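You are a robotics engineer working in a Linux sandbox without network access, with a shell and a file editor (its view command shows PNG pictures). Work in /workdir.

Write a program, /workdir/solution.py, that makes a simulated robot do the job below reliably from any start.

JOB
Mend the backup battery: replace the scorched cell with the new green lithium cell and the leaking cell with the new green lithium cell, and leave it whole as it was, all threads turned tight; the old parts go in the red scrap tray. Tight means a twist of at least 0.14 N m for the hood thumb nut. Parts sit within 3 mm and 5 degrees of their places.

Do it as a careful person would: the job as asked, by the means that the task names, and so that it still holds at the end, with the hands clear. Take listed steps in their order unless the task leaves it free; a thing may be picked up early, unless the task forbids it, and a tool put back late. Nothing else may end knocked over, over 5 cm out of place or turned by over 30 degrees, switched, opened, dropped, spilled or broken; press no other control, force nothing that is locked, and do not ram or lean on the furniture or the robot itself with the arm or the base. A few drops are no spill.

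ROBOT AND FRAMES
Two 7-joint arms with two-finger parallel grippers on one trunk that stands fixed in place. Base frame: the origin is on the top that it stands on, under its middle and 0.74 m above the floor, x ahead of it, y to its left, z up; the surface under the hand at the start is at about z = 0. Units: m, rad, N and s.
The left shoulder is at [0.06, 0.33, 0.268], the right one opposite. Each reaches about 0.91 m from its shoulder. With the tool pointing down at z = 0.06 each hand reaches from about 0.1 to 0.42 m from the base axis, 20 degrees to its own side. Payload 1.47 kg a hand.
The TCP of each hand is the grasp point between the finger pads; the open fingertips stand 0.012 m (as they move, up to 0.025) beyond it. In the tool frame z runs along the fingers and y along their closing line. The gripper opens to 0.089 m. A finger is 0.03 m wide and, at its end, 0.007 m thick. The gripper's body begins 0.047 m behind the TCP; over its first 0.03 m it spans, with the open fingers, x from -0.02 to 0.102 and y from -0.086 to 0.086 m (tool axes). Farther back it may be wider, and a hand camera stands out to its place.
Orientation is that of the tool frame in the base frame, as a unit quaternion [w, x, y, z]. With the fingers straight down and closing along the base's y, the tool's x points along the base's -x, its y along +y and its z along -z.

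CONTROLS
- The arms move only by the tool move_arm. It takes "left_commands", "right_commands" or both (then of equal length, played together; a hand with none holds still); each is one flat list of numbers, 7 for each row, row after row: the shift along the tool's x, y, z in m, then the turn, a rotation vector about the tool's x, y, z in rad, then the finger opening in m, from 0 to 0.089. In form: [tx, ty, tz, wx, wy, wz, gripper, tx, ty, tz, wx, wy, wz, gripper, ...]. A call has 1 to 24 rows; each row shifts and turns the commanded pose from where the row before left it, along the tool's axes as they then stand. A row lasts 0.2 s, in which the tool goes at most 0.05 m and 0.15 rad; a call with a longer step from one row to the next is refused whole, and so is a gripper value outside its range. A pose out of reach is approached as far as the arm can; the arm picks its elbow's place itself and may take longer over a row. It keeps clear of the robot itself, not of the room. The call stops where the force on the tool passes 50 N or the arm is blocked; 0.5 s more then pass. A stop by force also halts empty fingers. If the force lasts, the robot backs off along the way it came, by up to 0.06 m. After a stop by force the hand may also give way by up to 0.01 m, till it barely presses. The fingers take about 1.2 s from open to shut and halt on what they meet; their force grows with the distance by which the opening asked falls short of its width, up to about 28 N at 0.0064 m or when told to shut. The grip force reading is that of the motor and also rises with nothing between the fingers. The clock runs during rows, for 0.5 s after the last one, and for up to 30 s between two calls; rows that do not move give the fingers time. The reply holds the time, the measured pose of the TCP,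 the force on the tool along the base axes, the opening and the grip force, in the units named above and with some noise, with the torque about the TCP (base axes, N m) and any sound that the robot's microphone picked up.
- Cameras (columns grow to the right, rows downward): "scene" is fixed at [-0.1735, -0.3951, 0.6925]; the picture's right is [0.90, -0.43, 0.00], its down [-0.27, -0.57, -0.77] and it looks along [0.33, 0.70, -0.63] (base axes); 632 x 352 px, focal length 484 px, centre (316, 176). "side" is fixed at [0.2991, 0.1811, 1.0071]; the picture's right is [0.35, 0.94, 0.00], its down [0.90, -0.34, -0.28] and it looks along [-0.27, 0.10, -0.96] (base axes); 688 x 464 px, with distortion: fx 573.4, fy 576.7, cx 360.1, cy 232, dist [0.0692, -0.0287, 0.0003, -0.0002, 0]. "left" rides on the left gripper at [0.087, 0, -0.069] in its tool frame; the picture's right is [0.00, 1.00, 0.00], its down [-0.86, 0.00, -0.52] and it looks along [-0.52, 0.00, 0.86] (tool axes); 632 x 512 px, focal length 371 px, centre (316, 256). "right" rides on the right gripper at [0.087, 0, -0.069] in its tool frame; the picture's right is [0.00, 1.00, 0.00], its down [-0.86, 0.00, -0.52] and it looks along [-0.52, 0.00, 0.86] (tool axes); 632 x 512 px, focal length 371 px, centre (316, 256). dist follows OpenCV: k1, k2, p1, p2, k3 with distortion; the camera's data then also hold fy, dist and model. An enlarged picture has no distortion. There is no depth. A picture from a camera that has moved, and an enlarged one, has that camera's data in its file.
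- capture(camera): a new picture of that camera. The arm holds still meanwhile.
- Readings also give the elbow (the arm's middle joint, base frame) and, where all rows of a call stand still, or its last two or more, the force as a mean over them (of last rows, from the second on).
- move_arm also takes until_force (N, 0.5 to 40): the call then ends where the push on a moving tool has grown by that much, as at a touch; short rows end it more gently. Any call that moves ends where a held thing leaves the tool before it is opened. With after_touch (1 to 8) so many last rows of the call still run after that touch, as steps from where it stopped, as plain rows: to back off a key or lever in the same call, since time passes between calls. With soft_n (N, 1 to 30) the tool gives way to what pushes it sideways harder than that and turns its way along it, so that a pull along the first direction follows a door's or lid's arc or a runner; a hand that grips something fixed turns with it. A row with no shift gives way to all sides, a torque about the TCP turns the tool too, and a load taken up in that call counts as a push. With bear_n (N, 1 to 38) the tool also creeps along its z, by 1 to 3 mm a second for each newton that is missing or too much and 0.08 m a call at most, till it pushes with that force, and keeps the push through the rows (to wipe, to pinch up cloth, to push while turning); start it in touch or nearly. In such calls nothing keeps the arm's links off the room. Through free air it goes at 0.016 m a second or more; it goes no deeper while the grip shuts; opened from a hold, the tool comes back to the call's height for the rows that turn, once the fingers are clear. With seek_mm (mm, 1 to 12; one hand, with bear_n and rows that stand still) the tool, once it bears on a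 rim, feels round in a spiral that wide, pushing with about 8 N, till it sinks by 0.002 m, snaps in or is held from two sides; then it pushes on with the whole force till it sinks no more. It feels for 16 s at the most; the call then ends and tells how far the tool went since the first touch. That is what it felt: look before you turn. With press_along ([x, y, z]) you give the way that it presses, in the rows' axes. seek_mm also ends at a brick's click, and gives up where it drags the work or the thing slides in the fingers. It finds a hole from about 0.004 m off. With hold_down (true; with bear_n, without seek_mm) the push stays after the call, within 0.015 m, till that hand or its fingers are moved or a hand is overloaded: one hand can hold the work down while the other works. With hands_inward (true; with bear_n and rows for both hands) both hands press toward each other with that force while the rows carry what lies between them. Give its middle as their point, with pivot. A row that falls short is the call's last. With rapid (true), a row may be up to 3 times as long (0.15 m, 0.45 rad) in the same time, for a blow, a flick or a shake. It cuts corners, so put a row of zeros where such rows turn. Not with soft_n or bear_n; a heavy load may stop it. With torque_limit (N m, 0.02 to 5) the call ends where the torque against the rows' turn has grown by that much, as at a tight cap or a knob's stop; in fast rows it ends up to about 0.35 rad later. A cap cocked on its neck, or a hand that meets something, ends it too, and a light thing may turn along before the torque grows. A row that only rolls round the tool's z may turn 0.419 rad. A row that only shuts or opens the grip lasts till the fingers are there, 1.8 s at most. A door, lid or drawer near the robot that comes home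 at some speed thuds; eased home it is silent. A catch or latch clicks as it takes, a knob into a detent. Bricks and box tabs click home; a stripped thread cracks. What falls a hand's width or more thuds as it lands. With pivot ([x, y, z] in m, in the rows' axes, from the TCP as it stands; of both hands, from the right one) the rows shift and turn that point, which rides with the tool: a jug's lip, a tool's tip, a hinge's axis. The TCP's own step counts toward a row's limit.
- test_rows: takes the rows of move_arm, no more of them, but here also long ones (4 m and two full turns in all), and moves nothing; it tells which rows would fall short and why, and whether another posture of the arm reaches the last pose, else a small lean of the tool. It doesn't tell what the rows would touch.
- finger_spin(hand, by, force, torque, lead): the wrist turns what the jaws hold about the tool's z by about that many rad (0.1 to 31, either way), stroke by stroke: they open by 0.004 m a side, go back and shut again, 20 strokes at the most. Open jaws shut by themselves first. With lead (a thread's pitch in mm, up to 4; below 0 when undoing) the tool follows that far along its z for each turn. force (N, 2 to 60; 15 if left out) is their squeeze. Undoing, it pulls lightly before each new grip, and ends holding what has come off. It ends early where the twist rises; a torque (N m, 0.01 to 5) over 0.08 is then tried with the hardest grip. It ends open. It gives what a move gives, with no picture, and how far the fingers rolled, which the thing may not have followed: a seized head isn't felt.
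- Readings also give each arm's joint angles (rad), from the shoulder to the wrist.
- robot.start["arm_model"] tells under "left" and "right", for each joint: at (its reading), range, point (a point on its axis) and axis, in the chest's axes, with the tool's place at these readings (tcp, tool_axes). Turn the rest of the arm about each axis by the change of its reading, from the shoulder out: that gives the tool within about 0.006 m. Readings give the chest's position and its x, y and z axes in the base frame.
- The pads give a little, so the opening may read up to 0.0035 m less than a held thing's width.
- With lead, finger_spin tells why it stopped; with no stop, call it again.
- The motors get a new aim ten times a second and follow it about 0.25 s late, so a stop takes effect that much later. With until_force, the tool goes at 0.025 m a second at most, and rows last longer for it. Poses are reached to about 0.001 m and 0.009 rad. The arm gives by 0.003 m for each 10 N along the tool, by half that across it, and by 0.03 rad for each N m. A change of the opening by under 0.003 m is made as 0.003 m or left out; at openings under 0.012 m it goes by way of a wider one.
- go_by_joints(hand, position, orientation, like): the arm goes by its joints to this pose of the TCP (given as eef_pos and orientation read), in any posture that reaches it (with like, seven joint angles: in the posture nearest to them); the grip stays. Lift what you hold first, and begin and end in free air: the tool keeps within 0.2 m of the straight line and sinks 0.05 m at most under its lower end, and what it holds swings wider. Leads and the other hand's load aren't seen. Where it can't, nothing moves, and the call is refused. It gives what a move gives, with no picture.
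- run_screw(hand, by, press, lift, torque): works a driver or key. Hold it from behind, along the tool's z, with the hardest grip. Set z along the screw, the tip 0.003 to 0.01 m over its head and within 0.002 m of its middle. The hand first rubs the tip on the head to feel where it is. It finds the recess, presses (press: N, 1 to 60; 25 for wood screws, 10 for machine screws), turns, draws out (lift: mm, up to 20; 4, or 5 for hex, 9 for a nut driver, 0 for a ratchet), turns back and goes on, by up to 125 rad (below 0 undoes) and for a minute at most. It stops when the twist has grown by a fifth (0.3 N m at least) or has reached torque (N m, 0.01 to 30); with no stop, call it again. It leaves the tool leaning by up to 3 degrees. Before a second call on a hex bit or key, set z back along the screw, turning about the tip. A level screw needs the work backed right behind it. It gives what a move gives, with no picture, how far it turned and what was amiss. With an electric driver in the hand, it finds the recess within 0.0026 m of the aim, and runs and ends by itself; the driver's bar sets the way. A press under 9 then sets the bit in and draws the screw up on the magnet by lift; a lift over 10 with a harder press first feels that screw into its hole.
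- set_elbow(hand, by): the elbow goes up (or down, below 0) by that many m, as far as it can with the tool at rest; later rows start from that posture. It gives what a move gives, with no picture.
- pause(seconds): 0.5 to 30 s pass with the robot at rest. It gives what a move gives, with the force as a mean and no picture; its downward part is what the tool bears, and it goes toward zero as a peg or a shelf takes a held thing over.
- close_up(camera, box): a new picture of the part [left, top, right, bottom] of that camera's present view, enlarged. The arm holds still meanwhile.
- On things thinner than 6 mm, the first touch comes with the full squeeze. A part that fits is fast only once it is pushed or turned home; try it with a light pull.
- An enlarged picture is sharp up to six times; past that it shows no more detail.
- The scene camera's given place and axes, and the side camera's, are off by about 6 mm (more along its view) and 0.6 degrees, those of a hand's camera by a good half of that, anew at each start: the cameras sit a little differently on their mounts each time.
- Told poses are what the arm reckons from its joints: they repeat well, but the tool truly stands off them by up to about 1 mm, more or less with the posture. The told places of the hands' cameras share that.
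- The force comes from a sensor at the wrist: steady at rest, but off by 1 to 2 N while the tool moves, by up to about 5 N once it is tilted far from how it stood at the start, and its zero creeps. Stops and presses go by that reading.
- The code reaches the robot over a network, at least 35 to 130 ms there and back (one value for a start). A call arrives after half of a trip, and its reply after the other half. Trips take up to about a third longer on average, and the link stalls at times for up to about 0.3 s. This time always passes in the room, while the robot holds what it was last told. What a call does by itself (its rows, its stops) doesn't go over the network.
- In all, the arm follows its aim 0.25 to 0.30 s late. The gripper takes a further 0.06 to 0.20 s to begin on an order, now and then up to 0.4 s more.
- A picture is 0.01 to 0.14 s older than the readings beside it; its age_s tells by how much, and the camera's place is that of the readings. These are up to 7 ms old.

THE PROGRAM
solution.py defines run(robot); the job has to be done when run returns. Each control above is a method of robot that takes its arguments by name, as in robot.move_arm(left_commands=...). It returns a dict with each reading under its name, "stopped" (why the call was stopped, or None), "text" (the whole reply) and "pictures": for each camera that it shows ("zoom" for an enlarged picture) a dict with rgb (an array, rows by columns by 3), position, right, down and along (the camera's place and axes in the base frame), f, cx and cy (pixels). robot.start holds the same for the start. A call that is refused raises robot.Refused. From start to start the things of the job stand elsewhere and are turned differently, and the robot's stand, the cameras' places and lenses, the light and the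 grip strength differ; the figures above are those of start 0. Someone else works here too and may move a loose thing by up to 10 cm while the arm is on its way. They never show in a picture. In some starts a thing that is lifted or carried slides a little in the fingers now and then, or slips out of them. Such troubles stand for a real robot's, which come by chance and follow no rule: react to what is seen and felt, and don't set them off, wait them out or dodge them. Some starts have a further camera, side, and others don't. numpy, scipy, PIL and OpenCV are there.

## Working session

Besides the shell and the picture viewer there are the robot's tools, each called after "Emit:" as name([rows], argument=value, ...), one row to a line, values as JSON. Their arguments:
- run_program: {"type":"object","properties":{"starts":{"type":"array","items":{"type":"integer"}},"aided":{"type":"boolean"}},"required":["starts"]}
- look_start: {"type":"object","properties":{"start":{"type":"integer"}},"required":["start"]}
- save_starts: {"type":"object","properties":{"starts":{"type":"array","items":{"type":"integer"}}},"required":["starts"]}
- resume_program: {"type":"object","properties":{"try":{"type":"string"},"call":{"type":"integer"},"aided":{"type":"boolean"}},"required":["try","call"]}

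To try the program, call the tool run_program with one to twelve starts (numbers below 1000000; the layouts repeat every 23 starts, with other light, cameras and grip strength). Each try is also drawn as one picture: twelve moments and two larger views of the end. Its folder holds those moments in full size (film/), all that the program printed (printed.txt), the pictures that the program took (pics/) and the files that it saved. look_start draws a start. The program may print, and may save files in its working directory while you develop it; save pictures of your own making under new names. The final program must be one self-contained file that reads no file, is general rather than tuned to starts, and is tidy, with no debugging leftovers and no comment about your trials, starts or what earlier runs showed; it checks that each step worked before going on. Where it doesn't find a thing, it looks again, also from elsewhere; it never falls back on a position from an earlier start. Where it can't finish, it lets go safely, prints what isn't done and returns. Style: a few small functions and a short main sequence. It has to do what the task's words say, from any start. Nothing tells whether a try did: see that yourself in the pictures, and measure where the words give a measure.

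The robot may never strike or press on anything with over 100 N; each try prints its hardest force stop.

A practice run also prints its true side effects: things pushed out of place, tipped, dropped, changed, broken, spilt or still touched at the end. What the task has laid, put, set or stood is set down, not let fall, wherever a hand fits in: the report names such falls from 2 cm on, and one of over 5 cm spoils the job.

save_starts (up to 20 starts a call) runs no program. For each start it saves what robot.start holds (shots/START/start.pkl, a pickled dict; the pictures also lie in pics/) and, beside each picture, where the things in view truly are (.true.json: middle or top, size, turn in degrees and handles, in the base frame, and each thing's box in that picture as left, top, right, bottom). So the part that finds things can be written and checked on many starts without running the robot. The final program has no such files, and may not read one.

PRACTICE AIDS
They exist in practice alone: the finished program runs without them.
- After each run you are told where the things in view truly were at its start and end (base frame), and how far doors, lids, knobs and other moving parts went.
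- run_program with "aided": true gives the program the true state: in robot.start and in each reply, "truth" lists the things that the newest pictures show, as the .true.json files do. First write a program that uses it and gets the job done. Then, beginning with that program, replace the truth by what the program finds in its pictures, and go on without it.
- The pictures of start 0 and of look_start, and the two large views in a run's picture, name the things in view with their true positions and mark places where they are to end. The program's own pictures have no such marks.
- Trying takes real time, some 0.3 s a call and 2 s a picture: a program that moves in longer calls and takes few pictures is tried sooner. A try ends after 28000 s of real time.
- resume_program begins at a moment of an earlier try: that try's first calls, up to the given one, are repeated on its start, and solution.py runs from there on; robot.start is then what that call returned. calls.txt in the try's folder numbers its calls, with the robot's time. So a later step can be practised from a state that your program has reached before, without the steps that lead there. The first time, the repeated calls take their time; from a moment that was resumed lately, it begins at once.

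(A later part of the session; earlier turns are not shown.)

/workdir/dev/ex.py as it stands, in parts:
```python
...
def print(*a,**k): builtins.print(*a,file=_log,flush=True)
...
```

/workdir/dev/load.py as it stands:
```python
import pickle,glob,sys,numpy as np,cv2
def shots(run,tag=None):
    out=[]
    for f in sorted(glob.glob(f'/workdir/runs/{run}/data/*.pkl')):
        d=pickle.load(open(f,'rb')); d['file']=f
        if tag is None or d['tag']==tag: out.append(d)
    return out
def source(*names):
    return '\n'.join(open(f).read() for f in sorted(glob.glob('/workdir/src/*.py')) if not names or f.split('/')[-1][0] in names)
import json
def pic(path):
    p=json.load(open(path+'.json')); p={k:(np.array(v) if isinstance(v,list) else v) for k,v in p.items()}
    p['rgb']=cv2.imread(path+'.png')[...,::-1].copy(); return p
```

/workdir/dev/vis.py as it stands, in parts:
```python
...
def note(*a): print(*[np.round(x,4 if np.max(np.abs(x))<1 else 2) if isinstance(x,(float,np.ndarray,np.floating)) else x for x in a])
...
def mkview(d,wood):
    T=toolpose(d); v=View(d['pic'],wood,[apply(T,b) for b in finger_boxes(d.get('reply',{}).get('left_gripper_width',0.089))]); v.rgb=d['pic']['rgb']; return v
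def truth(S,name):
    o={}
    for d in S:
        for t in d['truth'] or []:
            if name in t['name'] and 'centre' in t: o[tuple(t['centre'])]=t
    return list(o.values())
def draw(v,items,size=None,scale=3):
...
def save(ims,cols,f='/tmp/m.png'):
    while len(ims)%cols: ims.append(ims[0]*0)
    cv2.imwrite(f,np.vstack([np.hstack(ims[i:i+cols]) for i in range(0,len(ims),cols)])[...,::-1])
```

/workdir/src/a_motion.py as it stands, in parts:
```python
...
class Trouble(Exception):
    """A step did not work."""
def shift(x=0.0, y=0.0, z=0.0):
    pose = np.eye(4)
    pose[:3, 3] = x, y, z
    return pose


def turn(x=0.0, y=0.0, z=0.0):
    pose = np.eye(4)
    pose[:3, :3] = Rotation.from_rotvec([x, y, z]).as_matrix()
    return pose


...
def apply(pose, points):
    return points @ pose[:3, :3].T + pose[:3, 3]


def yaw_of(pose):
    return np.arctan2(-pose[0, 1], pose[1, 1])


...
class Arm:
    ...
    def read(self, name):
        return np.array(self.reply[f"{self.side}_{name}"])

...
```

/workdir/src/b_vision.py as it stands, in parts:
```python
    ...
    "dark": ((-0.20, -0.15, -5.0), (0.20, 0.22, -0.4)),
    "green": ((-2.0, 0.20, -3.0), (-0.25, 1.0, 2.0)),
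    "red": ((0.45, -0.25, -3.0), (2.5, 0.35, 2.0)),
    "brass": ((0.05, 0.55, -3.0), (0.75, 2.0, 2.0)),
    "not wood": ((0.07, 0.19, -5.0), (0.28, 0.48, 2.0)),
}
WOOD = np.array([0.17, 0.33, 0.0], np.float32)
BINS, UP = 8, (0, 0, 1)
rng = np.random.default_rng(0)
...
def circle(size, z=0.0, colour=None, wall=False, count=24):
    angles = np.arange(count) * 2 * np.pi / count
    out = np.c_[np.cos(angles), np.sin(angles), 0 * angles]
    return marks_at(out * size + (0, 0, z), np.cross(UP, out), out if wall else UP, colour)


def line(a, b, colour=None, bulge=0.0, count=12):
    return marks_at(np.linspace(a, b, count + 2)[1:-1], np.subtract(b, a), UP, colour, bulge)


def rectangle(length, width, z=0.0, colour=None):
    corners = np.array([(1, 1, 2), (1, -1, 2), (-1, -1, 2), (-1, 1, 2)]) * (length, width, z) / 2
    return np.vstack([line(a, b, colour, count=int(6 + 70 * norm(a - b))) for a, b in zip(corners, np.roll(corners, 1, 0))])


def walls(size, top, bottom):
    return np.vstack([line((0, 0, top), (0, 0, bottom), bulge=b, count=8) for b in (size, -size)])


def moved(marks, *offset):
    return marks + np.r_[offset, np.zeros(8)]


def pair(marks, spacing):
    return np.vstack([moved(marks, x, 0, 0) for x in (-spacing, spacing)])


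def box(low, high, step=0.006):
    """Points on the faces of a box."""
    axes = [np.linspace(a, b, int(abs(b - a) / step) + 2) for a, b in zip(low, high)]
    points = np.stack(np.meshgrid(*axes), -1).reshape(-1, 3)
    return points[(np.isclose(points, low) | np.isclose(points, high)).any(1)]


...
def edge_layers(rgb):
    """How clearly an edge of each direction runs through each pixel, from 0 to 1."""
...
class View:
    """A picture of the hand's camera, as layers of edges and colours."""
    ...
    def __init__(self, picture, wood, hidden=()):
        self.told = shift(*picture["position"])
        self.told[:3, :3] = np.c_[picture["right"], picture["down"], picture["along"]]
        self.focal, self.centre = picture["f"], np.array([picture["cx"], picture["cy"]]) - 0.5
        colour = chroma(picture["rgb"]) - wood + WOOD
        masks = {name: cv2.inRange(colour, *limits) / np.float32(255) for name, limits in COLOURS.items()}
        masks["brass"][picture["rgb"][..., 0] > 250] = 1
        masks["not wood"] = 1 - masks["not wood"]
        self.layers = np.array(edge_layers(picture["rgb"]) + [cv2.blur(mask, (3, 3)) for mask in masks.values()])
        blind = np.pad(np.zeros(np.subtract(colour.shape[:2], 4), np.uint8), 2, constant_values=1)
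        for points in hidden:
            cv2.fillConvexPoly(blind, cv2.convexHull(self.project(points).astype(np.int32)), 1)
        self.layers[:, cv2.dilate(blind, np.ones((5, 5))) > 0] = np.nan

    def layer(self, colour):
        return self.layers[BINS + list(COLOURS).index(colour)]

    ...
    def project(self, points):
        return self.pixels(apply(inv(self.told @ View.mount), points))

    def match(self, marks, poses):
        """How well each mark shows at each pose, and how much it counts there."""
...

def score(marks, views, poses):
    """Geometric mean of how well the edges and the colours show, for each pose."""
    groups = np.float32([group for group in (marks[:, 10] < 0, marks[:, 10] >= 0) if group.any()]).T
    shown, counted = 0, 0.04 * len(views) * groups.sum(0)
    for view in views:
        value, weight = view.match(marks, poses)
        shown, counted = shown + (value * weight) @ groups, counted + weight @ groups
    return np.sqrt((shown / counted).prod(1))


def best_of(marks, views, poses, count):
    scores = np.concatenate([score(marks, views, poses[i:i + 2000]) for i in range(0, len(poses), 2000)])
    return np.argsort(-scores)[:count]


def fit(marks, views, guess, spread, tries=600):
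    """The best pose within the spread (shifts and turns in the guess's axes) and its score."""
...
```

View /tmp/m.png

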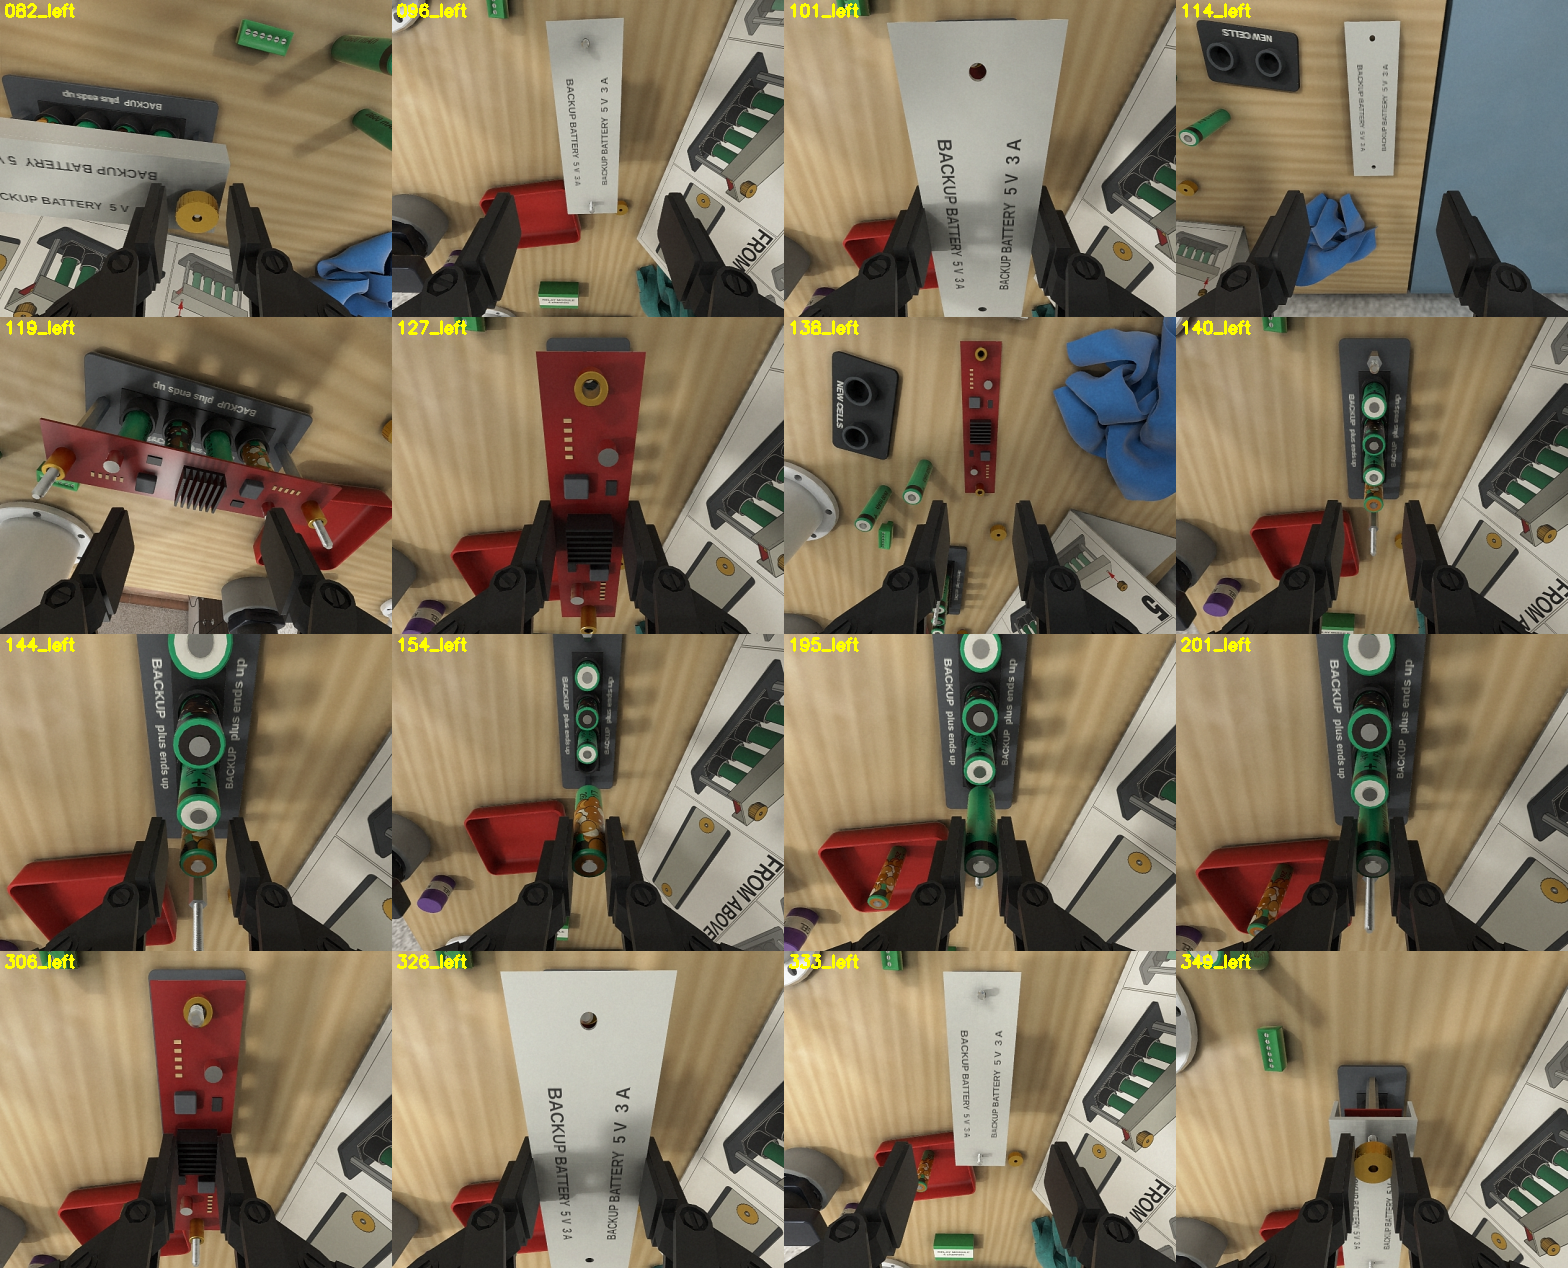

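```bash
cd /workdir && python - <<'E'
import re
b=open('src/b_vision.py').read()
b=b.replace('''    "not wood": ((0.07, 0.19, -5.0), (0.28, 0.48, 2.0)),
''','''    "not wood": ((0.07, 0.19, -5.0), (0.28, 0.48, 2.0)),
    "not green": ((-2.0, 0.20, -3.0), (-0.2, 1.0, 2.0)),
''')
b=b.replace('''        masks["not wood"] = 1 - masks["not wood"]
        self.layers = np.array(edge_layers(picture["rgb"]) + [cv2.blur(mask, (3, 3)) for mask in masks.values()])
''','''        masks = [cv2.blur(1 - mask if name.startswith("not") else mask, (3, 3)) for name, mask in masks.items()]
        self.layers = np.array(edge_layers(picture["rgb"]) + masks)
''')
b=b.replace('''def walls(size, top, bottom):
    return np.vstack([line((0, 0, top), (0, 0, bottom), bulge=b, count=8) for b in (size, -size)])
''','''def walls(size, top, bottom, colour=None):
    return np.vstack([line((0, 0, top), (0, 0, bottom), colour, bulge, 8) for bulge in (size, -size)])


def bands(size, heights, colour=None):
    return np.vstack([circle(size, z, colour, True, 12) for z in heights])
''')
open('src/b_vision.py','w').write(b)
E
cat > src/c_room.py <<'E'


# The parts, each in its own frame: origin in the middle of its top, x along its length.
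STUD, NUT_TOP, SOCKETS, PITCH, THREAD = 0.074, 0.107, (-0.045, -0.015, 0.015, 0.045), 0.0008, 0.005
NUT = np.vstack([circle(0.0109, count=32), circle(0.0109, -0.013, wall=True), circle(0.0024, count=12),
                 circle(0.007, colour="brass", count=12), bands(0.0105, [-0.0065], "brass")])
HOOD = np.vstack([rectangle(0.176, 0.052), pair(circle(0.003, count=10), STUD), rectangle(0.168, 0.044, colour="grey")])
BOARD = np.vstack([rectangle(0.168, 0.038), pair(circle(0.005, 0.0144, count=16), STUD),
                   rectangle(0.16, 0.032, colour="red"), circle(0.006, 0.012, "dark", count=8)])
CELL_TOP = np.vstack([circle(0.0072, -0.0006), circle(0.0036, count=12)])
CELL = np.vstack([CELL_TOP, walls(0.0092, -0.001, -0.065), bands(0.0092, [-0.0008, -0.065])])
NEW_CELL = np.vstack([CELL, circle(0.0054, -0.0006, "grey", count=12), bands(0.0092, [-0.003, -0.0085]),
                      bands(0.0092, [-0.005, -0.0065], "dark"), walls(0.012, 0, -0.065, "not green"),
                      bands(0.0092, [-0.0018, -0.012, -0.03, -0.045, -0.061], "green")])
OLD_CELL = np.vstack([CELL, circle(0.0082, -0.0008, "green", count=12),
                      bands(0.0092, [-0.005, -0.02, -0.04, -0.06], "not wood")])
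BASE = np.vstack([rectangle(0.176, 0.064, 0.008), rectangle(0.168, 0.058, 0.008, "dark")])
STUDS = pair(np.vstack([walls(0.0025, NUT_TOP, 0.095), circle(0.0023, NUT_TOP, count=10)]), STUD)
TRAY = np.vstack([rectangle(0.11, 0.13), rectangle(0.09, 0.11, -0.01, "red")])
HOLDER = np.vstack([rectangle(0.1, 0.06, -0.014), pair(circle(0.0125, count=16), 0.024), rectangle(0.09, 0.03, -0.014, "dark")])
LYING = shift(0.0325, 0, 0.0092) @ turn(y=np.pi / 2)


def block(length, width, bottom, top=0.0):
    return box((-length / 2, -width / 2, bottom), (length / 2, width / 2, top), 0.004)


# kind: marks, body, height of the grip, width between the fingers, depth to which it is threaded on or in
KINDS = {
    "nut": (NUT, [block(0.02, 0.02, -0.013)], 0.0005, 0.022, 0.008),
    "hood": (HOOD, [block(0.176, 0.052, -0.023)], -0.009, 0.052, 0.016),
    "board": (BOARD, [block(0.168, 0.038, -0.003), block(0.16, 0.02, 0, 0.015)], 0.0135, 0.022, 0.031),
    "new cell": (NEW_CELL, [block(0.016, 0.016, -0.065)], -0.011, 0.0184, 0.017),
    "old cell": (OLD_CELL, [block(0.016, 0.016, -0.065)], -0.011, 0.0184, 0.017),
    "battery": (BASE, [block(0.176, 0.064, 0, 0.008), block(0.12, 0.028, 0, 0.027), STUDS[:, :3]], 0.085, 0.052, 0),
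    "tray": (TRAY, [block(0.11, 0.13, -0.028, -0.024), block(0.11, 0.13, -0.028)[:0], TRAY[TRAY[:, 10] < 0, :3]], 0, 0, 0),
    "holder": (HOLDER, [block(0.1, 0.06, -0.02, -0.014), block(0.072, 0.024, -0.02)], 0, 0, 0),
}


class Part:
    """A thing of the job. Its seat is its pose in the battery, if it has one."""

    def __init__(self, kind, seat=None):
        self.kind, self.seat, self.mounted, self.pose = kind, seat, seat is not None, None
        self.marks, body, self.hold, self.width, self.entry = KINDS[kind]
        self.body = np.vstack(body)
        self.low, self.high = self.body.min(0), self.body.max(0)
        self.round, self.cell = self.high[0] < 0.02, kind.endswith("cell")
        self.upright = shift(z=-self.low[2])
        self.rests = [self.upright, shift(z=0.071), LYING, LYING] if self.cell else [self.upright]

    def middle(self, pose):
        return apply(pose, (self.low + self.high) / 2)

    def covers(self, point, margin=0.0):
        inside = apply(inv(self.pose), point)
        return (inside > self.low - margin).all() and (inside < self.high + margin).all()

    def spread(self, pose, sideways, upward, turning):
        """The search range in the part's own axes, for a part that rests on something level."""
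        level = abs(pose[2, :3])
        return np.r_[sideways + level * (upward - sideways), level * turning * (not self.round or level[2] < 0.5)]


class Room:
    """Heights over the bench: space is free wherever a camera has seen bare wood through it."""
    CORNER, STEP, SHAPE, TALL = np.array([-0.1, -0.5]), 0.004, (190, 310), 0.3
    GRID = np.stack(np.indices(SHAPE), -1) * STEP + CORNER

    def __init__(self, views):
        self.heights = np.full(self.SHAPE, self.TALL, np.float32)
        for view in views:
            wood = cv2.morphologyEx(np.uint8(view.layer("wood") > 0.5), cv2.MORPH_OPEN, np.ones((5, 5)))
            for z in np.arange(0, min(self.TALL, view.told[2, 3] - 0.05), 0.008):
                pixels = view.project(np.dstack([self.GRID, np.full(self.SHAPE, z)])).astype(np.float32)
                self.heights[(cv2.remap(wood, pixels, None, cv2.INTER_NEAREST) > 0) & (self.heights > z)] = z
        self.heights = cv2.morphologyEx(self.heights, cv2.MORPH_CLOSE, np.ones((3, 3)))
        column = norm(self.GRID - SHOULDER, axis=2) < 0.085
        self.heights[column] = np.minimum(self.heights[column], 0.012)

    def cells(self, points):
        index = np.round((points[..., :2] - self.CORNER) / self.STEP).astype(int).clip(0, np.subtract(self.SHAPE, 1))
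        return index[..., 0], index[..., 1]

    def stamp(self, parts, heights):
        for part in parts:
            points = apply(part.pose, part.body)
            np.maximum.at(heights, self.cells(points), points[:, 2])
        return heights

    def forget(self, parts):
        """Takes these parts out of the map; they are tracked on their own."""
        self.heights[cv2.dilate(self.stamp(parts, 0 * self.heights), np.ones((7, 7))) > 0] = 0

    def with_parts(self, parts, margin):
        size = 2 * round(margin / self.STEP) + 1
        return cv2.dilate(self.stamp(parts, self.heights.copy()), cv2.getStructuringElement(cv2.MORPH_ELLIPSE, (size, size)))

    def search(self, marks, views, rests, allowed):
        """Likely poses of a part that rests anywhere on the bench, best first and well apart."""
        places = self.GRID[(self.heights > 0) & (self.heights < 0.2)]
        poses = np.tile(np.eye(4), (50000, 1, 1))
        poses[:, :3, :3] = Rotation.from_rotvec(np.outer(rng.uniform(0, 2 * np.pi, len(poses)), UP)).as_matrix()
        poses[:, :2, 3] = rng.choice(places, len(poses)) + rng.uniform(-0.002, 0.002, (len(poses), 2))
        poses = poses @ rng.choice(rests, len(poses))
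        colours = marks[marks[:, 10] >= 0]
        poses = poses[best_of(colours[::len(colours) // 16], views, poses, 3000)]
        seeds = []
        for pose in poses[best_of(marks, views, poses, 600)]:
            if len(seeds) < 6 and allowed(pose) and all(norm(pose[:3, 3] - seed[:3, 3]) > 0.015 for seed in seeds):
                seeds.append(pose)
        return seeds


class Bench:
    """What is known of the things on the bench."""

    def __init__(self):
        self.battery, self.tray, self.holder = Part("battery"), Part("tray"), Part("holder")
        self.nuts = [Part("nut", shift(x, 0, NUT_TOP)) for x in (-STUD, STUD)]
        self.hood, self.board = Part("hood", shift(z=0.094)), Part("board", shift(z=0.0766))
        self.cells = [Part("old cell", shift(x, 0, 0.075)) for x in SOCKETS]
        self.spares = [Part("new cell"), Part("new cell")]
        self.parts = [self.battery, self.tray, self.holder, self.hood, self.board, *self.nuts, *self.spares, *self.cells]
        self.room = None

    def others(self, part):
        """The parts of known place, without this one and what is mounted on it."""
        return [other for other in self.parts
                if other.pose is not None and other is not part and not (other.mounted and part is self.battery)]

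    def marks(self, part):
        if part is not self.battery:
            return part.marks
        nuts = [nut for nut in self.nuts if nut.mounted]
        covers = [cover for cover in (self.hood, self.board) if cover.mounted][:1]
        cells = [cell for cell in self.cells + self.spares if cell.mounted and not covers]
        return np.vstack([BASE, *[STUDS] * (2 - len(nuts)), *(moved(top.marks, *top.seat[:3, 3]) for top in nuts + covers),
                          *(moved(CELL_TOP, *cell.seat[:3, 3]) for cell in cells)])

    def update(self, part, pose):
        part.pose = pose
        for other in self.parts:
            if other.mounted and part is self.battery:
                other.pose = pose @ other.seat

    def overlap(self, points, poses, margin, without):
        """How far the points would have to rise to pass clear at all these poses."""
        heights = self.room.with_parts(self.others(without), margin)
        points = np.array([apply(pose, points) for pose in poses])
        return (heights[self.room.cells(points)] - points[..., 2]).max()

    def confirm(self, part, views, least, reach=0.008):
        """Refines a part's pose; tells whether it is still about where it was."""
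        pose, quality = fit(self.marks(part), views, part.pose, part.spread(part.pose, reach, 0.002, 12 * reach))
        note("confirm", part.kind, quality, (pose - part.pose)[:3, 3] * 1000, pose[:3, 3], np.degrees(yaw_of(pose)))
        if quality > least:
            self.update(part, pose)
        return quality > least

    def find(self, part, views):
        """Searches the whole bench for a part."""
        def allowed(pose):
            return not any(other.covers(part.middle(pose), 0.003) for other in self.others(part)
                           if other not in (self.tray, self.holder))

        marks, reach = self.marks(part), 0.01 if part.round else 0.016
        fits = [fit(marks, views, seed, part.spread(seed, reach, 0.003, 0.3), 300)
                for seed in self.room.search(marks, views, part.rests, allowed)]
        if part.cell:
            flips = [pose @ shift(z=-0.0325) @ turn(x=np.pi) @ shift(z=0.0325) for pose, _ in fits if pose[2, 2] < 0.5]
            fits += [fit(marks, views, pose, part.spread(pose, reach, 0.003, 0.1), 300) for pose in flips]
        pose, quality = max((found for found in fits if allowed(found[0])), key=lambda found: found[1], default=(None, 0))
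        note("find", part.kind, quality, *["(%.0f %.0f %.0f up%.1f: %.2f)" % (*p[:3, 3] * 1000, p[2, 2], q) for p, q in fits])
        if quality > 0.28:
            self.update(part, pose)

    def take_stock(self, views):
        """Maps the bench anew and finds every loose part."""
        self.room = Room(views)
        loose = [part for part in self.parts if not part.mounted]
        for part in loose:
            if part.pose is not None and not self.confirm(part, views, 0.28):
                part.pose = None
        for part in loose:
            if part.pose is None:
                self.find(part, views)
            if self.battery.pose is None:
                raise Trouble("the battery is not to be seen")
        self.room.forget(self.others(None))
E
cat > /tmp/t7.py <<'E'
import sys,time; sys.path.insert(0,'/workdir/dev')
from vis import *
cache=pickle.load(open('/tmp/cache.pkl','rb'))
ims=[];maps=[]
for run in cache:
    c=cache[run]; S=shots(run); wood=c['wood']; View.mount=c['mount']
    t=time.time(); V=[mkview(d,wood) for d in S if d['tag']=='survey']; C=[mkview(d,wood) for d in S if d['tag']=='calib']
    b=Bench(); b.take_stock(V); print(run,round(time.time()-t,1))
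    print('   truth',[(t['centre'],t['yaw']) for n in('base','tray') for t in truth(S,n)],[t['centre'] for t in truth(S,'green') if t['centre'][2]!=0.043])
    H=b.room.with_parts(b.others(None),0)
    maps.append(cv2.resize(cv2.applyColorMap((np.sqrt(H/0.3)*255).clip(0,255).astype(np.uint8),cv2.COLORMAP_TURBO)[::-1,::-1,::-1],(780,480),interpolation=cv2.INTER_NEAREST))
    K=[mkview(d,wood) for d in S if d['tag']=='cells' and d['pic']['f']<400]
    for i,p in enumerate(b.spares):
        if p.pose is None: continue
        K2=sorted(K,key=lambda v:-score(NEW_CELL,[v],p.pose[None])[0])[:2]
        b.confirm(p,K2,0.3); P=p.pose
        if P[2,2]<0.5:
            F=P@shift(z=-0.0325)@turn(x=np.pi)@shift(z=0.0325); print('     flipped',fit(NEW_CELL,K2,F,p.spread(F,0.01,0.002,0.1))[1])
        ims.append(draw(K2[0],[(NEW_CELL,P)],(390,390)))
save(ims,4,'/tmp/a.png'); save(maps,2,'/tmp/b.png')
cv2.imwrite('/tmp/m.png',np.vstack([cv2.imread('/tmp/a.png'),cv2.imread('/tmp/b.png')]))
E
python /tmp/t7.py
```

```text
find battery 0.5502 (161 168 -0 up1.0: 0.55) (161 168 -0 up1.0: 0.55) (160 166 -1 up1.0: 0.51) (161 168 -0 up1.0: 0.55) (166 191 1 up1.0: 0.30) (162 172 -0 up1.0: 0.45)
find tray 0.808 (232 -21 26 up1.0: 0.81) (241 -21 26 up1.0: 0.71) (232 -21 26 up1.0: 0.81) (232 -23 25 up1.0: 0.76) (252 -22 26 up1.0: 0.60) (242 -21 25 up1.0: 0.58)
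find holder 0.6923 (226 473 17 up1.0: 0.69) (226 473 17 up1.0: 0.69) (204 491 17 up1.0: 0.38) (224 483 17 up1.0: 0.45) (226 473 17 up1.0: 0.69) (228 473 18 up1.0: 0.65)
find new cell 0.487 (207 379 64 up1.0: 0.49) (131 492 64 up1.0: 0.44) (199 -181 9 up0.0: 0.36) (268 -181 9 up0.0: 0.34) (370 278 64 up1.0: 0.28) (189 320 11 up0.0: 0.30) (268 -181 9 up-0.0: 0.34) (200 -180 9 up-0.0: 0.36) (186 255 8 up-0.0: 0.31)
find new cell 0.4427 (131 492 65 up1.0: 0.44) (199 -181 9 up0.0: 0.36) (275 -182 9 up0.0: 0.34) (188 -182 9 up0.0: 0.39) (268 -181 9 up0.0: 0.34) (189 320 11 up0.0: 0.30) (268 -181 9 up-0.0: 0.34) (200 -180 9 up-0.0: 0.36) (255 -182 9 up-0.0: 0.32) (199 -180 9 up-0.0: 0.36) (186 255 8 up-0.0: 0.31)
018_start23 31.9
   truth [([0.161, 0.168, 0.054], -100.0), ([0.232, -0.02, 0.014], -94.0)] [[0.207, 0.379, 0.033], [0.131, 0.492, 0.033]]
confirm new cell 0.6044 [0.1145 0.0677 0.5368] [0.2072 0.3788 0.065 ] 140.87
confirm new cell 0.6161 [ 0.7199 -0.1473  0.1073] [0.1321 0.492  0.0647] 130.31
find battery 0.516 (83 149 -0 up1.0: 0.52) (83 149 -0 up1.0: 0.52) (82 143 1 up1.0: 0.36) (89 148 -0 up1.0: 0.40) (83 149 -0 up1.0: 0.52) (75 118 0 up1.0: 0.31)
find tray 0.7801 (268 -38 26 up1.0: 0.78) (268 -38 26 up1.0: 0.78) (272 -39 26 up1.0: 0.69) (269 -35 28 up1.0: 0.72) (268 -38 26 up1.0: 0.78) (289 -46 26 up1.0: 0.57)
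find holder 0.576 (167 400 18 up1.0: 0.58) (190 379 19 up1.0: 0.35) (167 399 19 up1.0: 0.56) (167 400 18 up1.0: 0.58) (167 400 18 up1.0: 0.58) (150 376 17 up1.0: 0.33)
find new cell 0.5102 (235 350 65 up1.0: 0.51) (188 410 71 up1.0: 0.49) (188 -231 6 up0.0: 0.37) (268 -231 6 up0.0: 0.33) (275 -233 7 up0.0: 0.33) (148 401 11 up0.0: 0.29) (263 -231 6 up-0.0: 0.31) (202 -231 6 up-0.0: 0.34) (202 -231 6 up-0.0: 0.34) (207 417 13 up-0.0: 0.27)
find new cell 0.4361 (187 411 68 up1.0: 0.44) (188 -232 6 up0.0: 0.37) (268 -231 6 up0.0: 0.33) (202 -231 6 up0.0: 0.34) (148 401 11 up0.0: 0.29) (274 -240 6 up0.0: 0.31) (256 -231 6 up-0.0: 0.31) (202 -231 6 up-0.0: 0.34) (268 -231 6 up-0.0: 0.33) (207 417 13 up-0.0: 0.27) (201 -227 8 up-0.0: 0.31)
018_start32 31.2
   truth [([0.083, 0.149, 0.054], -106.0), ([0.268, -0.038, 0.014], -112.0)] [[0.235, 0.35, 0.033], [0.189, 0.41, 0.039]]
confirm new cell 0.6433 [ 0.0073 -0.3243 -0.9084] [0.2349 0.35   0.0641] -99.36
confirm new cell 0.6277 [ 0.83 -0.28  2.  ] [0.1877 0.4103 0.07  ] -117.35
find battery 0.5396 (281 91 -0 up1.0: 0.54) (283 91 -0 up1.0: 0.44) (281 88 -1 up1.0: 0.45) (280 90 -0 up1.0: 0.54) (279 95 0 up1.0: 0.43) (295 45 0 up1.0: 0.25)
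find tray 0.728 (236 -91 26 up1.0: 0.73) (226 -101 26 up1.0: 0.52) (246 -92 26 up1.0: 0.60) (235 -91 25 up1.0: 0.72) (245 -81 26 up1.0: 0.50) (209 -90 26 up1.0: 0.49)
find holder 0.676 (216 309 18 up1.0: 0.68) (216 314 18 up1.0: 0.54) (221 354 19 up1.0: 0.39) (212 265 20 up1.0: 0.37) (194 290 17 up1.0: 0.38) (216 309 18 up1.0: 0.68)
find new cell 0.4712 (118 246 9 up0.0: 0.47) (258 423 9 up0.0: 0.47) (241 358 10 up0.0: 0.40) (224 341 11 up0.0: 0.32) (256 415 9 up0.0: 0.39) (267 -278 7 up0.0: 0.35) (182 257 8 up-0.0: 0.39) (241 360 9 up-0.0: 0.42) (258 423 9 up-0.0: 0.47) (261 406 8 up-0.0: 0.29) (241 360 9 up-0.0: 0.42) (201 -280 7 up-0.0: 0.35)
find new cell 0.4704 (258 423 9 up0.0: 0.47) (239 349 10 up0.0: 0.35) (201 -280 7 up0.0: 0.35) (188 -280 7 up0.0: 0.38) (255 412 9 up0.0: 0.37) (212 -280 7 up0.0: 0.31) (241 360 9 up-0.0: 0.42) (257 422 9 up-0.0: 0.45) (267 -278 7 up-0.0: 0.35) (263 -280 6 up-0.0: 0.32) (241 359 9 up-0.0: 0.41) (267 -278 7 up-0.0: 0.35)
019_start15 38.2
   truth [([0.281, 0.09, 0.054], -72.0), ([0.236, -0.091, 0.014], -93.0)] [[0.15, 0.251, 0.009], [0.25, 0.392, 0.009]]
confirm new cell 0.5413 [-0.87 -0.67 -1.13] [0.1176 0.2449 0.0078] -169.19
     flipped 0.3931763
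confirm new cell 0.5757 [ 0.1792 -0.0319 -0.205 ] [0.258  0.4231 0.0089] 75.19
     flipped 0.53229994
find battery 0.5446 (278 83 -0 up1.0: 0.54) (278 88 1 up1.0: 0.43) (280 73 0 up1.0: 0.35) (279 83 -0 up1.0: 0.54) (275 111 1 up1.0: 0.30) (358 -16 -1 up1.0: 0.27)
find tray 0.7453 (135 -55 25 up1.0: 0.75) (139 -53 28 up1.0: 0.67) (128 -44 27 up1.0: 0.58) (124 -59 28 up1.0: 0.60) (134 -55 25 up1.0: 0.72) (132 -66 26 up1.0: 0.57)
find holder 0.6823 (198 304 18 up1.0: 0.68) (198 304 18 up1.0: 0.68) (198 306 17 up1.0: 0.66) (199 301 20 up1.0: 0.59) (180 325 17 up1.0: 0.38) (179 284 17 up1.0: 0.39)
find new cell 0.49 (98 256 8 up0.0: 0.49) (293 347 8 up0.0: 0.46) (216 346 8 up0.0: 0.40) (188 -280 7 up0.0: 0.37) (219 347 9 up0.0: 0.45) (171 264 8 up0.0: 0.34) (163 263 8 up-0.0: 0.39) (227 347 9 up-0.0: 0.44) (291 348 7 up-0.0: 0.42) (263 -280 7 up-0.0: 0.32) (293 347 9 up-0.0: 0.46) (98 256 8 up-0.0: 0.49)
find new cell 0.4569 (268 -279 8 up0.0: 0.35) (189 -280 7 up0.0: 0.37) (219 347 9 up0.0: 0.45) (293 347 8 up0.0: 0.46) (227 347 9 up0.0: 0.44) (208 344 8 up0.0: 0.36) (202 -280 7 up-0.0: 0.36) (264 -280 7 up-0.0: 0.32) (293 347 8 up-0.0: 0.46) (227 347 8 up-0.0: 0.44) (293 347 9 up-0.0: 0.46) (283 347 8 up-0.0: 0.34)
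019_start22 38.3
   truth [([0.278, 0.083, 0.054], -82.0), ([0.135, -0.054, 0.014], 164.0)] [[0.13, 0.259, 0.009], [0.261, 0.347, 0.009]]
confirm new cell 0.5687 [-0.72  1.18 -0.65] [0.0971 0.257  0.0077] -174.94
     flipped 0.42783678
confirm new cell 0.6039 [-0.717   0.5236 -0.2454] [0.2924 0.3473 0.0081] -0.085
     flipped 0.50481063
```

View /tmp/m.png

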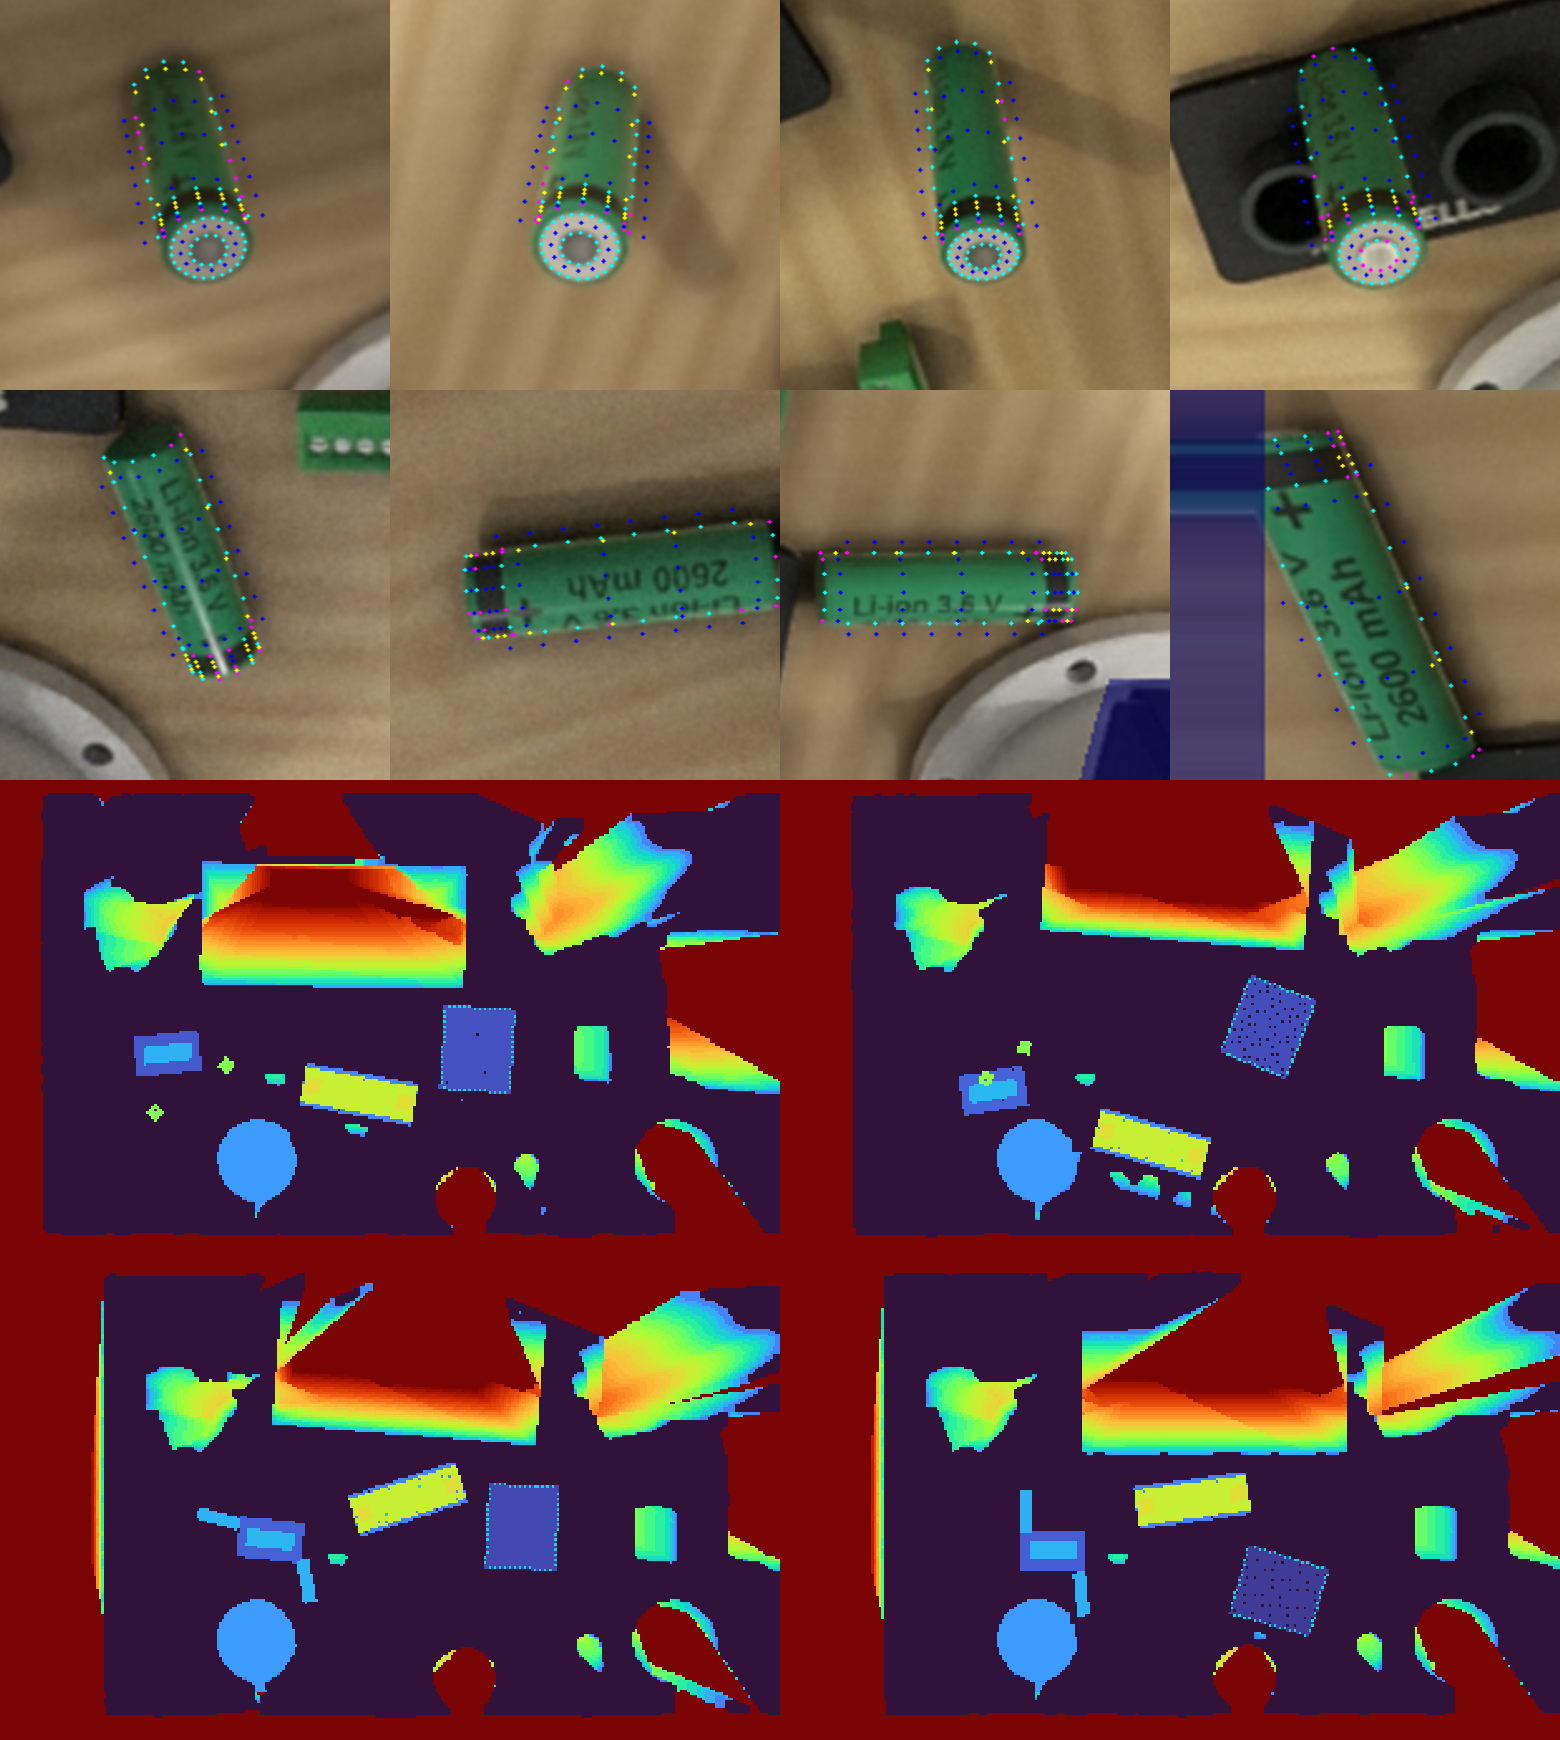

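```bash
cd /workdir && python - <<'E'
b=open('src/b_vision.py').read()
old=b[b.index('def score('):b.index('def best_of')]
new='''def score(marks, views, poses):
    """Geometric mean of how well the edges and each of the colours show, for each pose."""
    layers = np.unique(marks[:, 10])
    groups = np.float32(marks[:, 10:] == layers)
    shown, counted = 0, 0.04 * len(views) * groups.sum(0)
    for view in views:
        value, weight = view.match(marks, poses)
        shown, counted = shown + (value * weight) @ groups, counted + weight @ groups
    shares = np.where(layers < 0, 1, 1 / max(1, (layers >= 0).sum()))
    return np.exp(np.log(0.03 + shown / counted) @ shares / shares.sum())


'''
b=b.replace(old,new)
b=b.replace('''    "green": ((-2.0''','''    "black": ((-0.3, -0.3, -5.0), (0.5, 0.7, -0.45)),
    "green": ((-2.0''')
open('src/b_vision.py','w').write(b)
c=open('src/c_room.py').read()
c=c.replace('bands(0.0092, [-0.005, -0.0065], "dark")','bands(0.0092, [-0.005, -0.0065], "black")')
c=c.replace('block(0.11, 0.13, -0.028, -0.024), block(0.11, 0.13, -0.028)[:0], TRAY','block(0.11, 0.13, -0.026, -0.022), TRAY')
open('src/c_room.py','w').write(c)
E
python /tmp/t7.py | grep -v -E "find (tray|holder|battery)"
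```

```text
find new cell 0.5401 (131 492 64 up1.0: 0.47) (207 379 65 up1.0: 0.54) (258 -192 66 up1.0: 0.30) (348 245 12 up0.0: 0.29) (243 -193 63 up1.0: 0.28) (352 273 12 up0.0: 0.29) (411 251 15 up-0.0: 0.23) (417 272 14 up-0.0: 0.22)
find new cell 0.4706 (131 492 64 up1.0: 0.47) (258 -192 66 up1.0: 0.30) (289 -183 8 up0.0: 0.30) (351 271 12 up0.0: 0.30) (245 -179 70 up1.0: 0.28) (332 21 6 up0.0: 0.31) (221 -180 8 up-0.0: 0.23) (417 272 14 up-0.0: 0.22) (264 30 3 up-0.0: 0.16)
018_start23 27.3
   truth [([0.161, 0.168, 0.054], -100.0), ([0.232, -0.02, 0.014], -94.0)] [[0.207, 0.379, 0.033], [0.131, 0.492, 0.033]]
confirm new cell 0.6943 [0.1423 0.0765 0.4899] [0.2073 0.3788 0.0651] 91.92
confirm new cell 0.6777 [ 0.3655 -0.1519 -0.0142] [0.1317 0.4919 0.0643] 26.24
find new cell 0.5513 (188 410 71 up1.0: 0.53) (235 350 65 up1.0: 0.55) (146 386 7 up0.0: 0.31) (142 406 6 up0.0: 0.32) (275 -233 7 up0.0: 0.29) (448 200 12 up0.0: 0.28) (201 418 4 up-0.0: 0.24) (197 436 3 up-0.0: 0.23) (202 -230 6 up-0.0: 0.23) (440 125 15 up-0.0: 0.22)
find new cell 0.5315 (188 410 71 up1.0: 0.53) (146 386 9 up0.0: 0.31) (414 107 12 up0.0: 0.32) (145 391 9 up0.0: 0.33) (142 407 6 up0.0: 0.32) (288 -233 6 up0.0: 0.29) (204 404 6 up-0.0: 0.25) (477 90 15 up-0.0: 0.20) (204 415 6 up-0.0: 0.24) (199 428 3 up-0.0: 0.24) (219 -230 6 up-0.0: 0.22)
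018_start32 29.7
   truth [([0.083, 0.149, 0.054], -106.0), ([0.268, -0.038, 0.014], -112.0)] [[0.235, 0.35, 0.033], [0.189, 0.41, 0.039]]
confirm new cell 0.737 [-0.1  -0.42 -1.07] [0.2349 0.3499 0.0639] -16.57
confirm new cell 0.7382 [-0.1147  0.0208 -0.6135] [0.188  0.4104 0.0704] 174.28
find new cell 0.4318 (258 423 9 up0.0: 0.43) (392 90 12 up0.0: 0.31) (397 107 12 up0.0: 0.31) (286 -279 7 up0.0: 0.29) (212 203 6 up0.0: 0.30) (258 -275 73 up1.0: 0.27) (240 352 9 up-0.0: 0.30) (454 68 14 up-0.0: 0.23) (456 83 15 up-0.0: 0.21) (211 -279 6 up-0.0: 0.22) (147 198 5 up-0.0: 0.14)
find new cell 0.3653 (393 94 12 up0.0: 0.31) (118 246 9 up0.0: 0.37) (212 203 6 up0.0: 0.30) (390 87 12 up0.0: 0.31) (191 184 8 up0.0: 0.30) (390 83 12 up0.0: 0.31) (454 69 14 up-0.0: 0.23) (190 259 8 up-0.0: 0.28) (147 196 5 up-0.0: 0.14) (454 73 13 up-0.0: 0.22) (174 248 5 up-0.0: 0.23) (454 68 14 up-0.0: 0.23)
019_start15 28.4
   truth [([0.281, 0.09, 0.054], -72.0), ([0.236, -0.091, 0.014], -93.0)] [[0.15, 0.251, 0.009], [0.25, 0.392, 0.009]]
confirm new cell 0.5829 [-0.1313  0.0598 -0.1935] [0.2579 0.4231 0.0083] 75.2
     flipped 0.39217701883112827
confirm new cell 0.4193 [-0.63 -0.02 -1.66] [0.1171 0.2455 0.0069] -169.67
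     flipped 0.3206941891677173
find new cell 0.371 (98 256 8 up0.0: 0.37) (368 73 6 up0.0: 0.33) (367 76 12 up0.0: 0.32) (176 287 6 up0.0: 0.34) (285 -297 6 up0.0: 0.30) (365 59 12 up0.0: 0.32) (162 263 7 up-0.0: 0.28) (432 71 9 up-0.0: 0.21) (432 72 15 up-0.0: 0.21) (111 254 3 up-0.0: 0.20) (219 -298 6 up-0.0: 0.16) (430 60 15 up-0.0: 0.21)
find new cell 0.3803 (368 73 6 up0.0: 0.33) (293 347 8 up0.0: 0.38) (368 78 12 up0.0: 0.32) (275 -281 7 up0.0: 0.29) (372 111 12 up0.0: 0.30) (219 347 9 up0.0: 0.33) (432 71 9 up-0.0: 0.21) (219 347 9 up-0.0: 0.33) (431 72 15 up-0.0: 0.21) (202 -280 6 up-0.0: 0.24) (427 108 15 up-0.0: 0.19) (293 347 8 up-0.0: 0.38)
019_start22 29.6
   truth [([0.278, 0.083, 0.054], -82.0), ([0.135, -0.054, 0.014], 164.0)] [[0.13, 0.259, 0.009], [0.261, 0.347, 0.009]]
confirm new cell 0.4192 [-0.49  1.08 -0.36] [0.0972 0.2568 0.0079] -174.94
     flipped 0.33002706286141914
confirm new cell 0.532 [-1.25 -0.06 -1.85] [0.292  0.3466 0.0062] -0.4435
     flipped 0.40490742187059514
```

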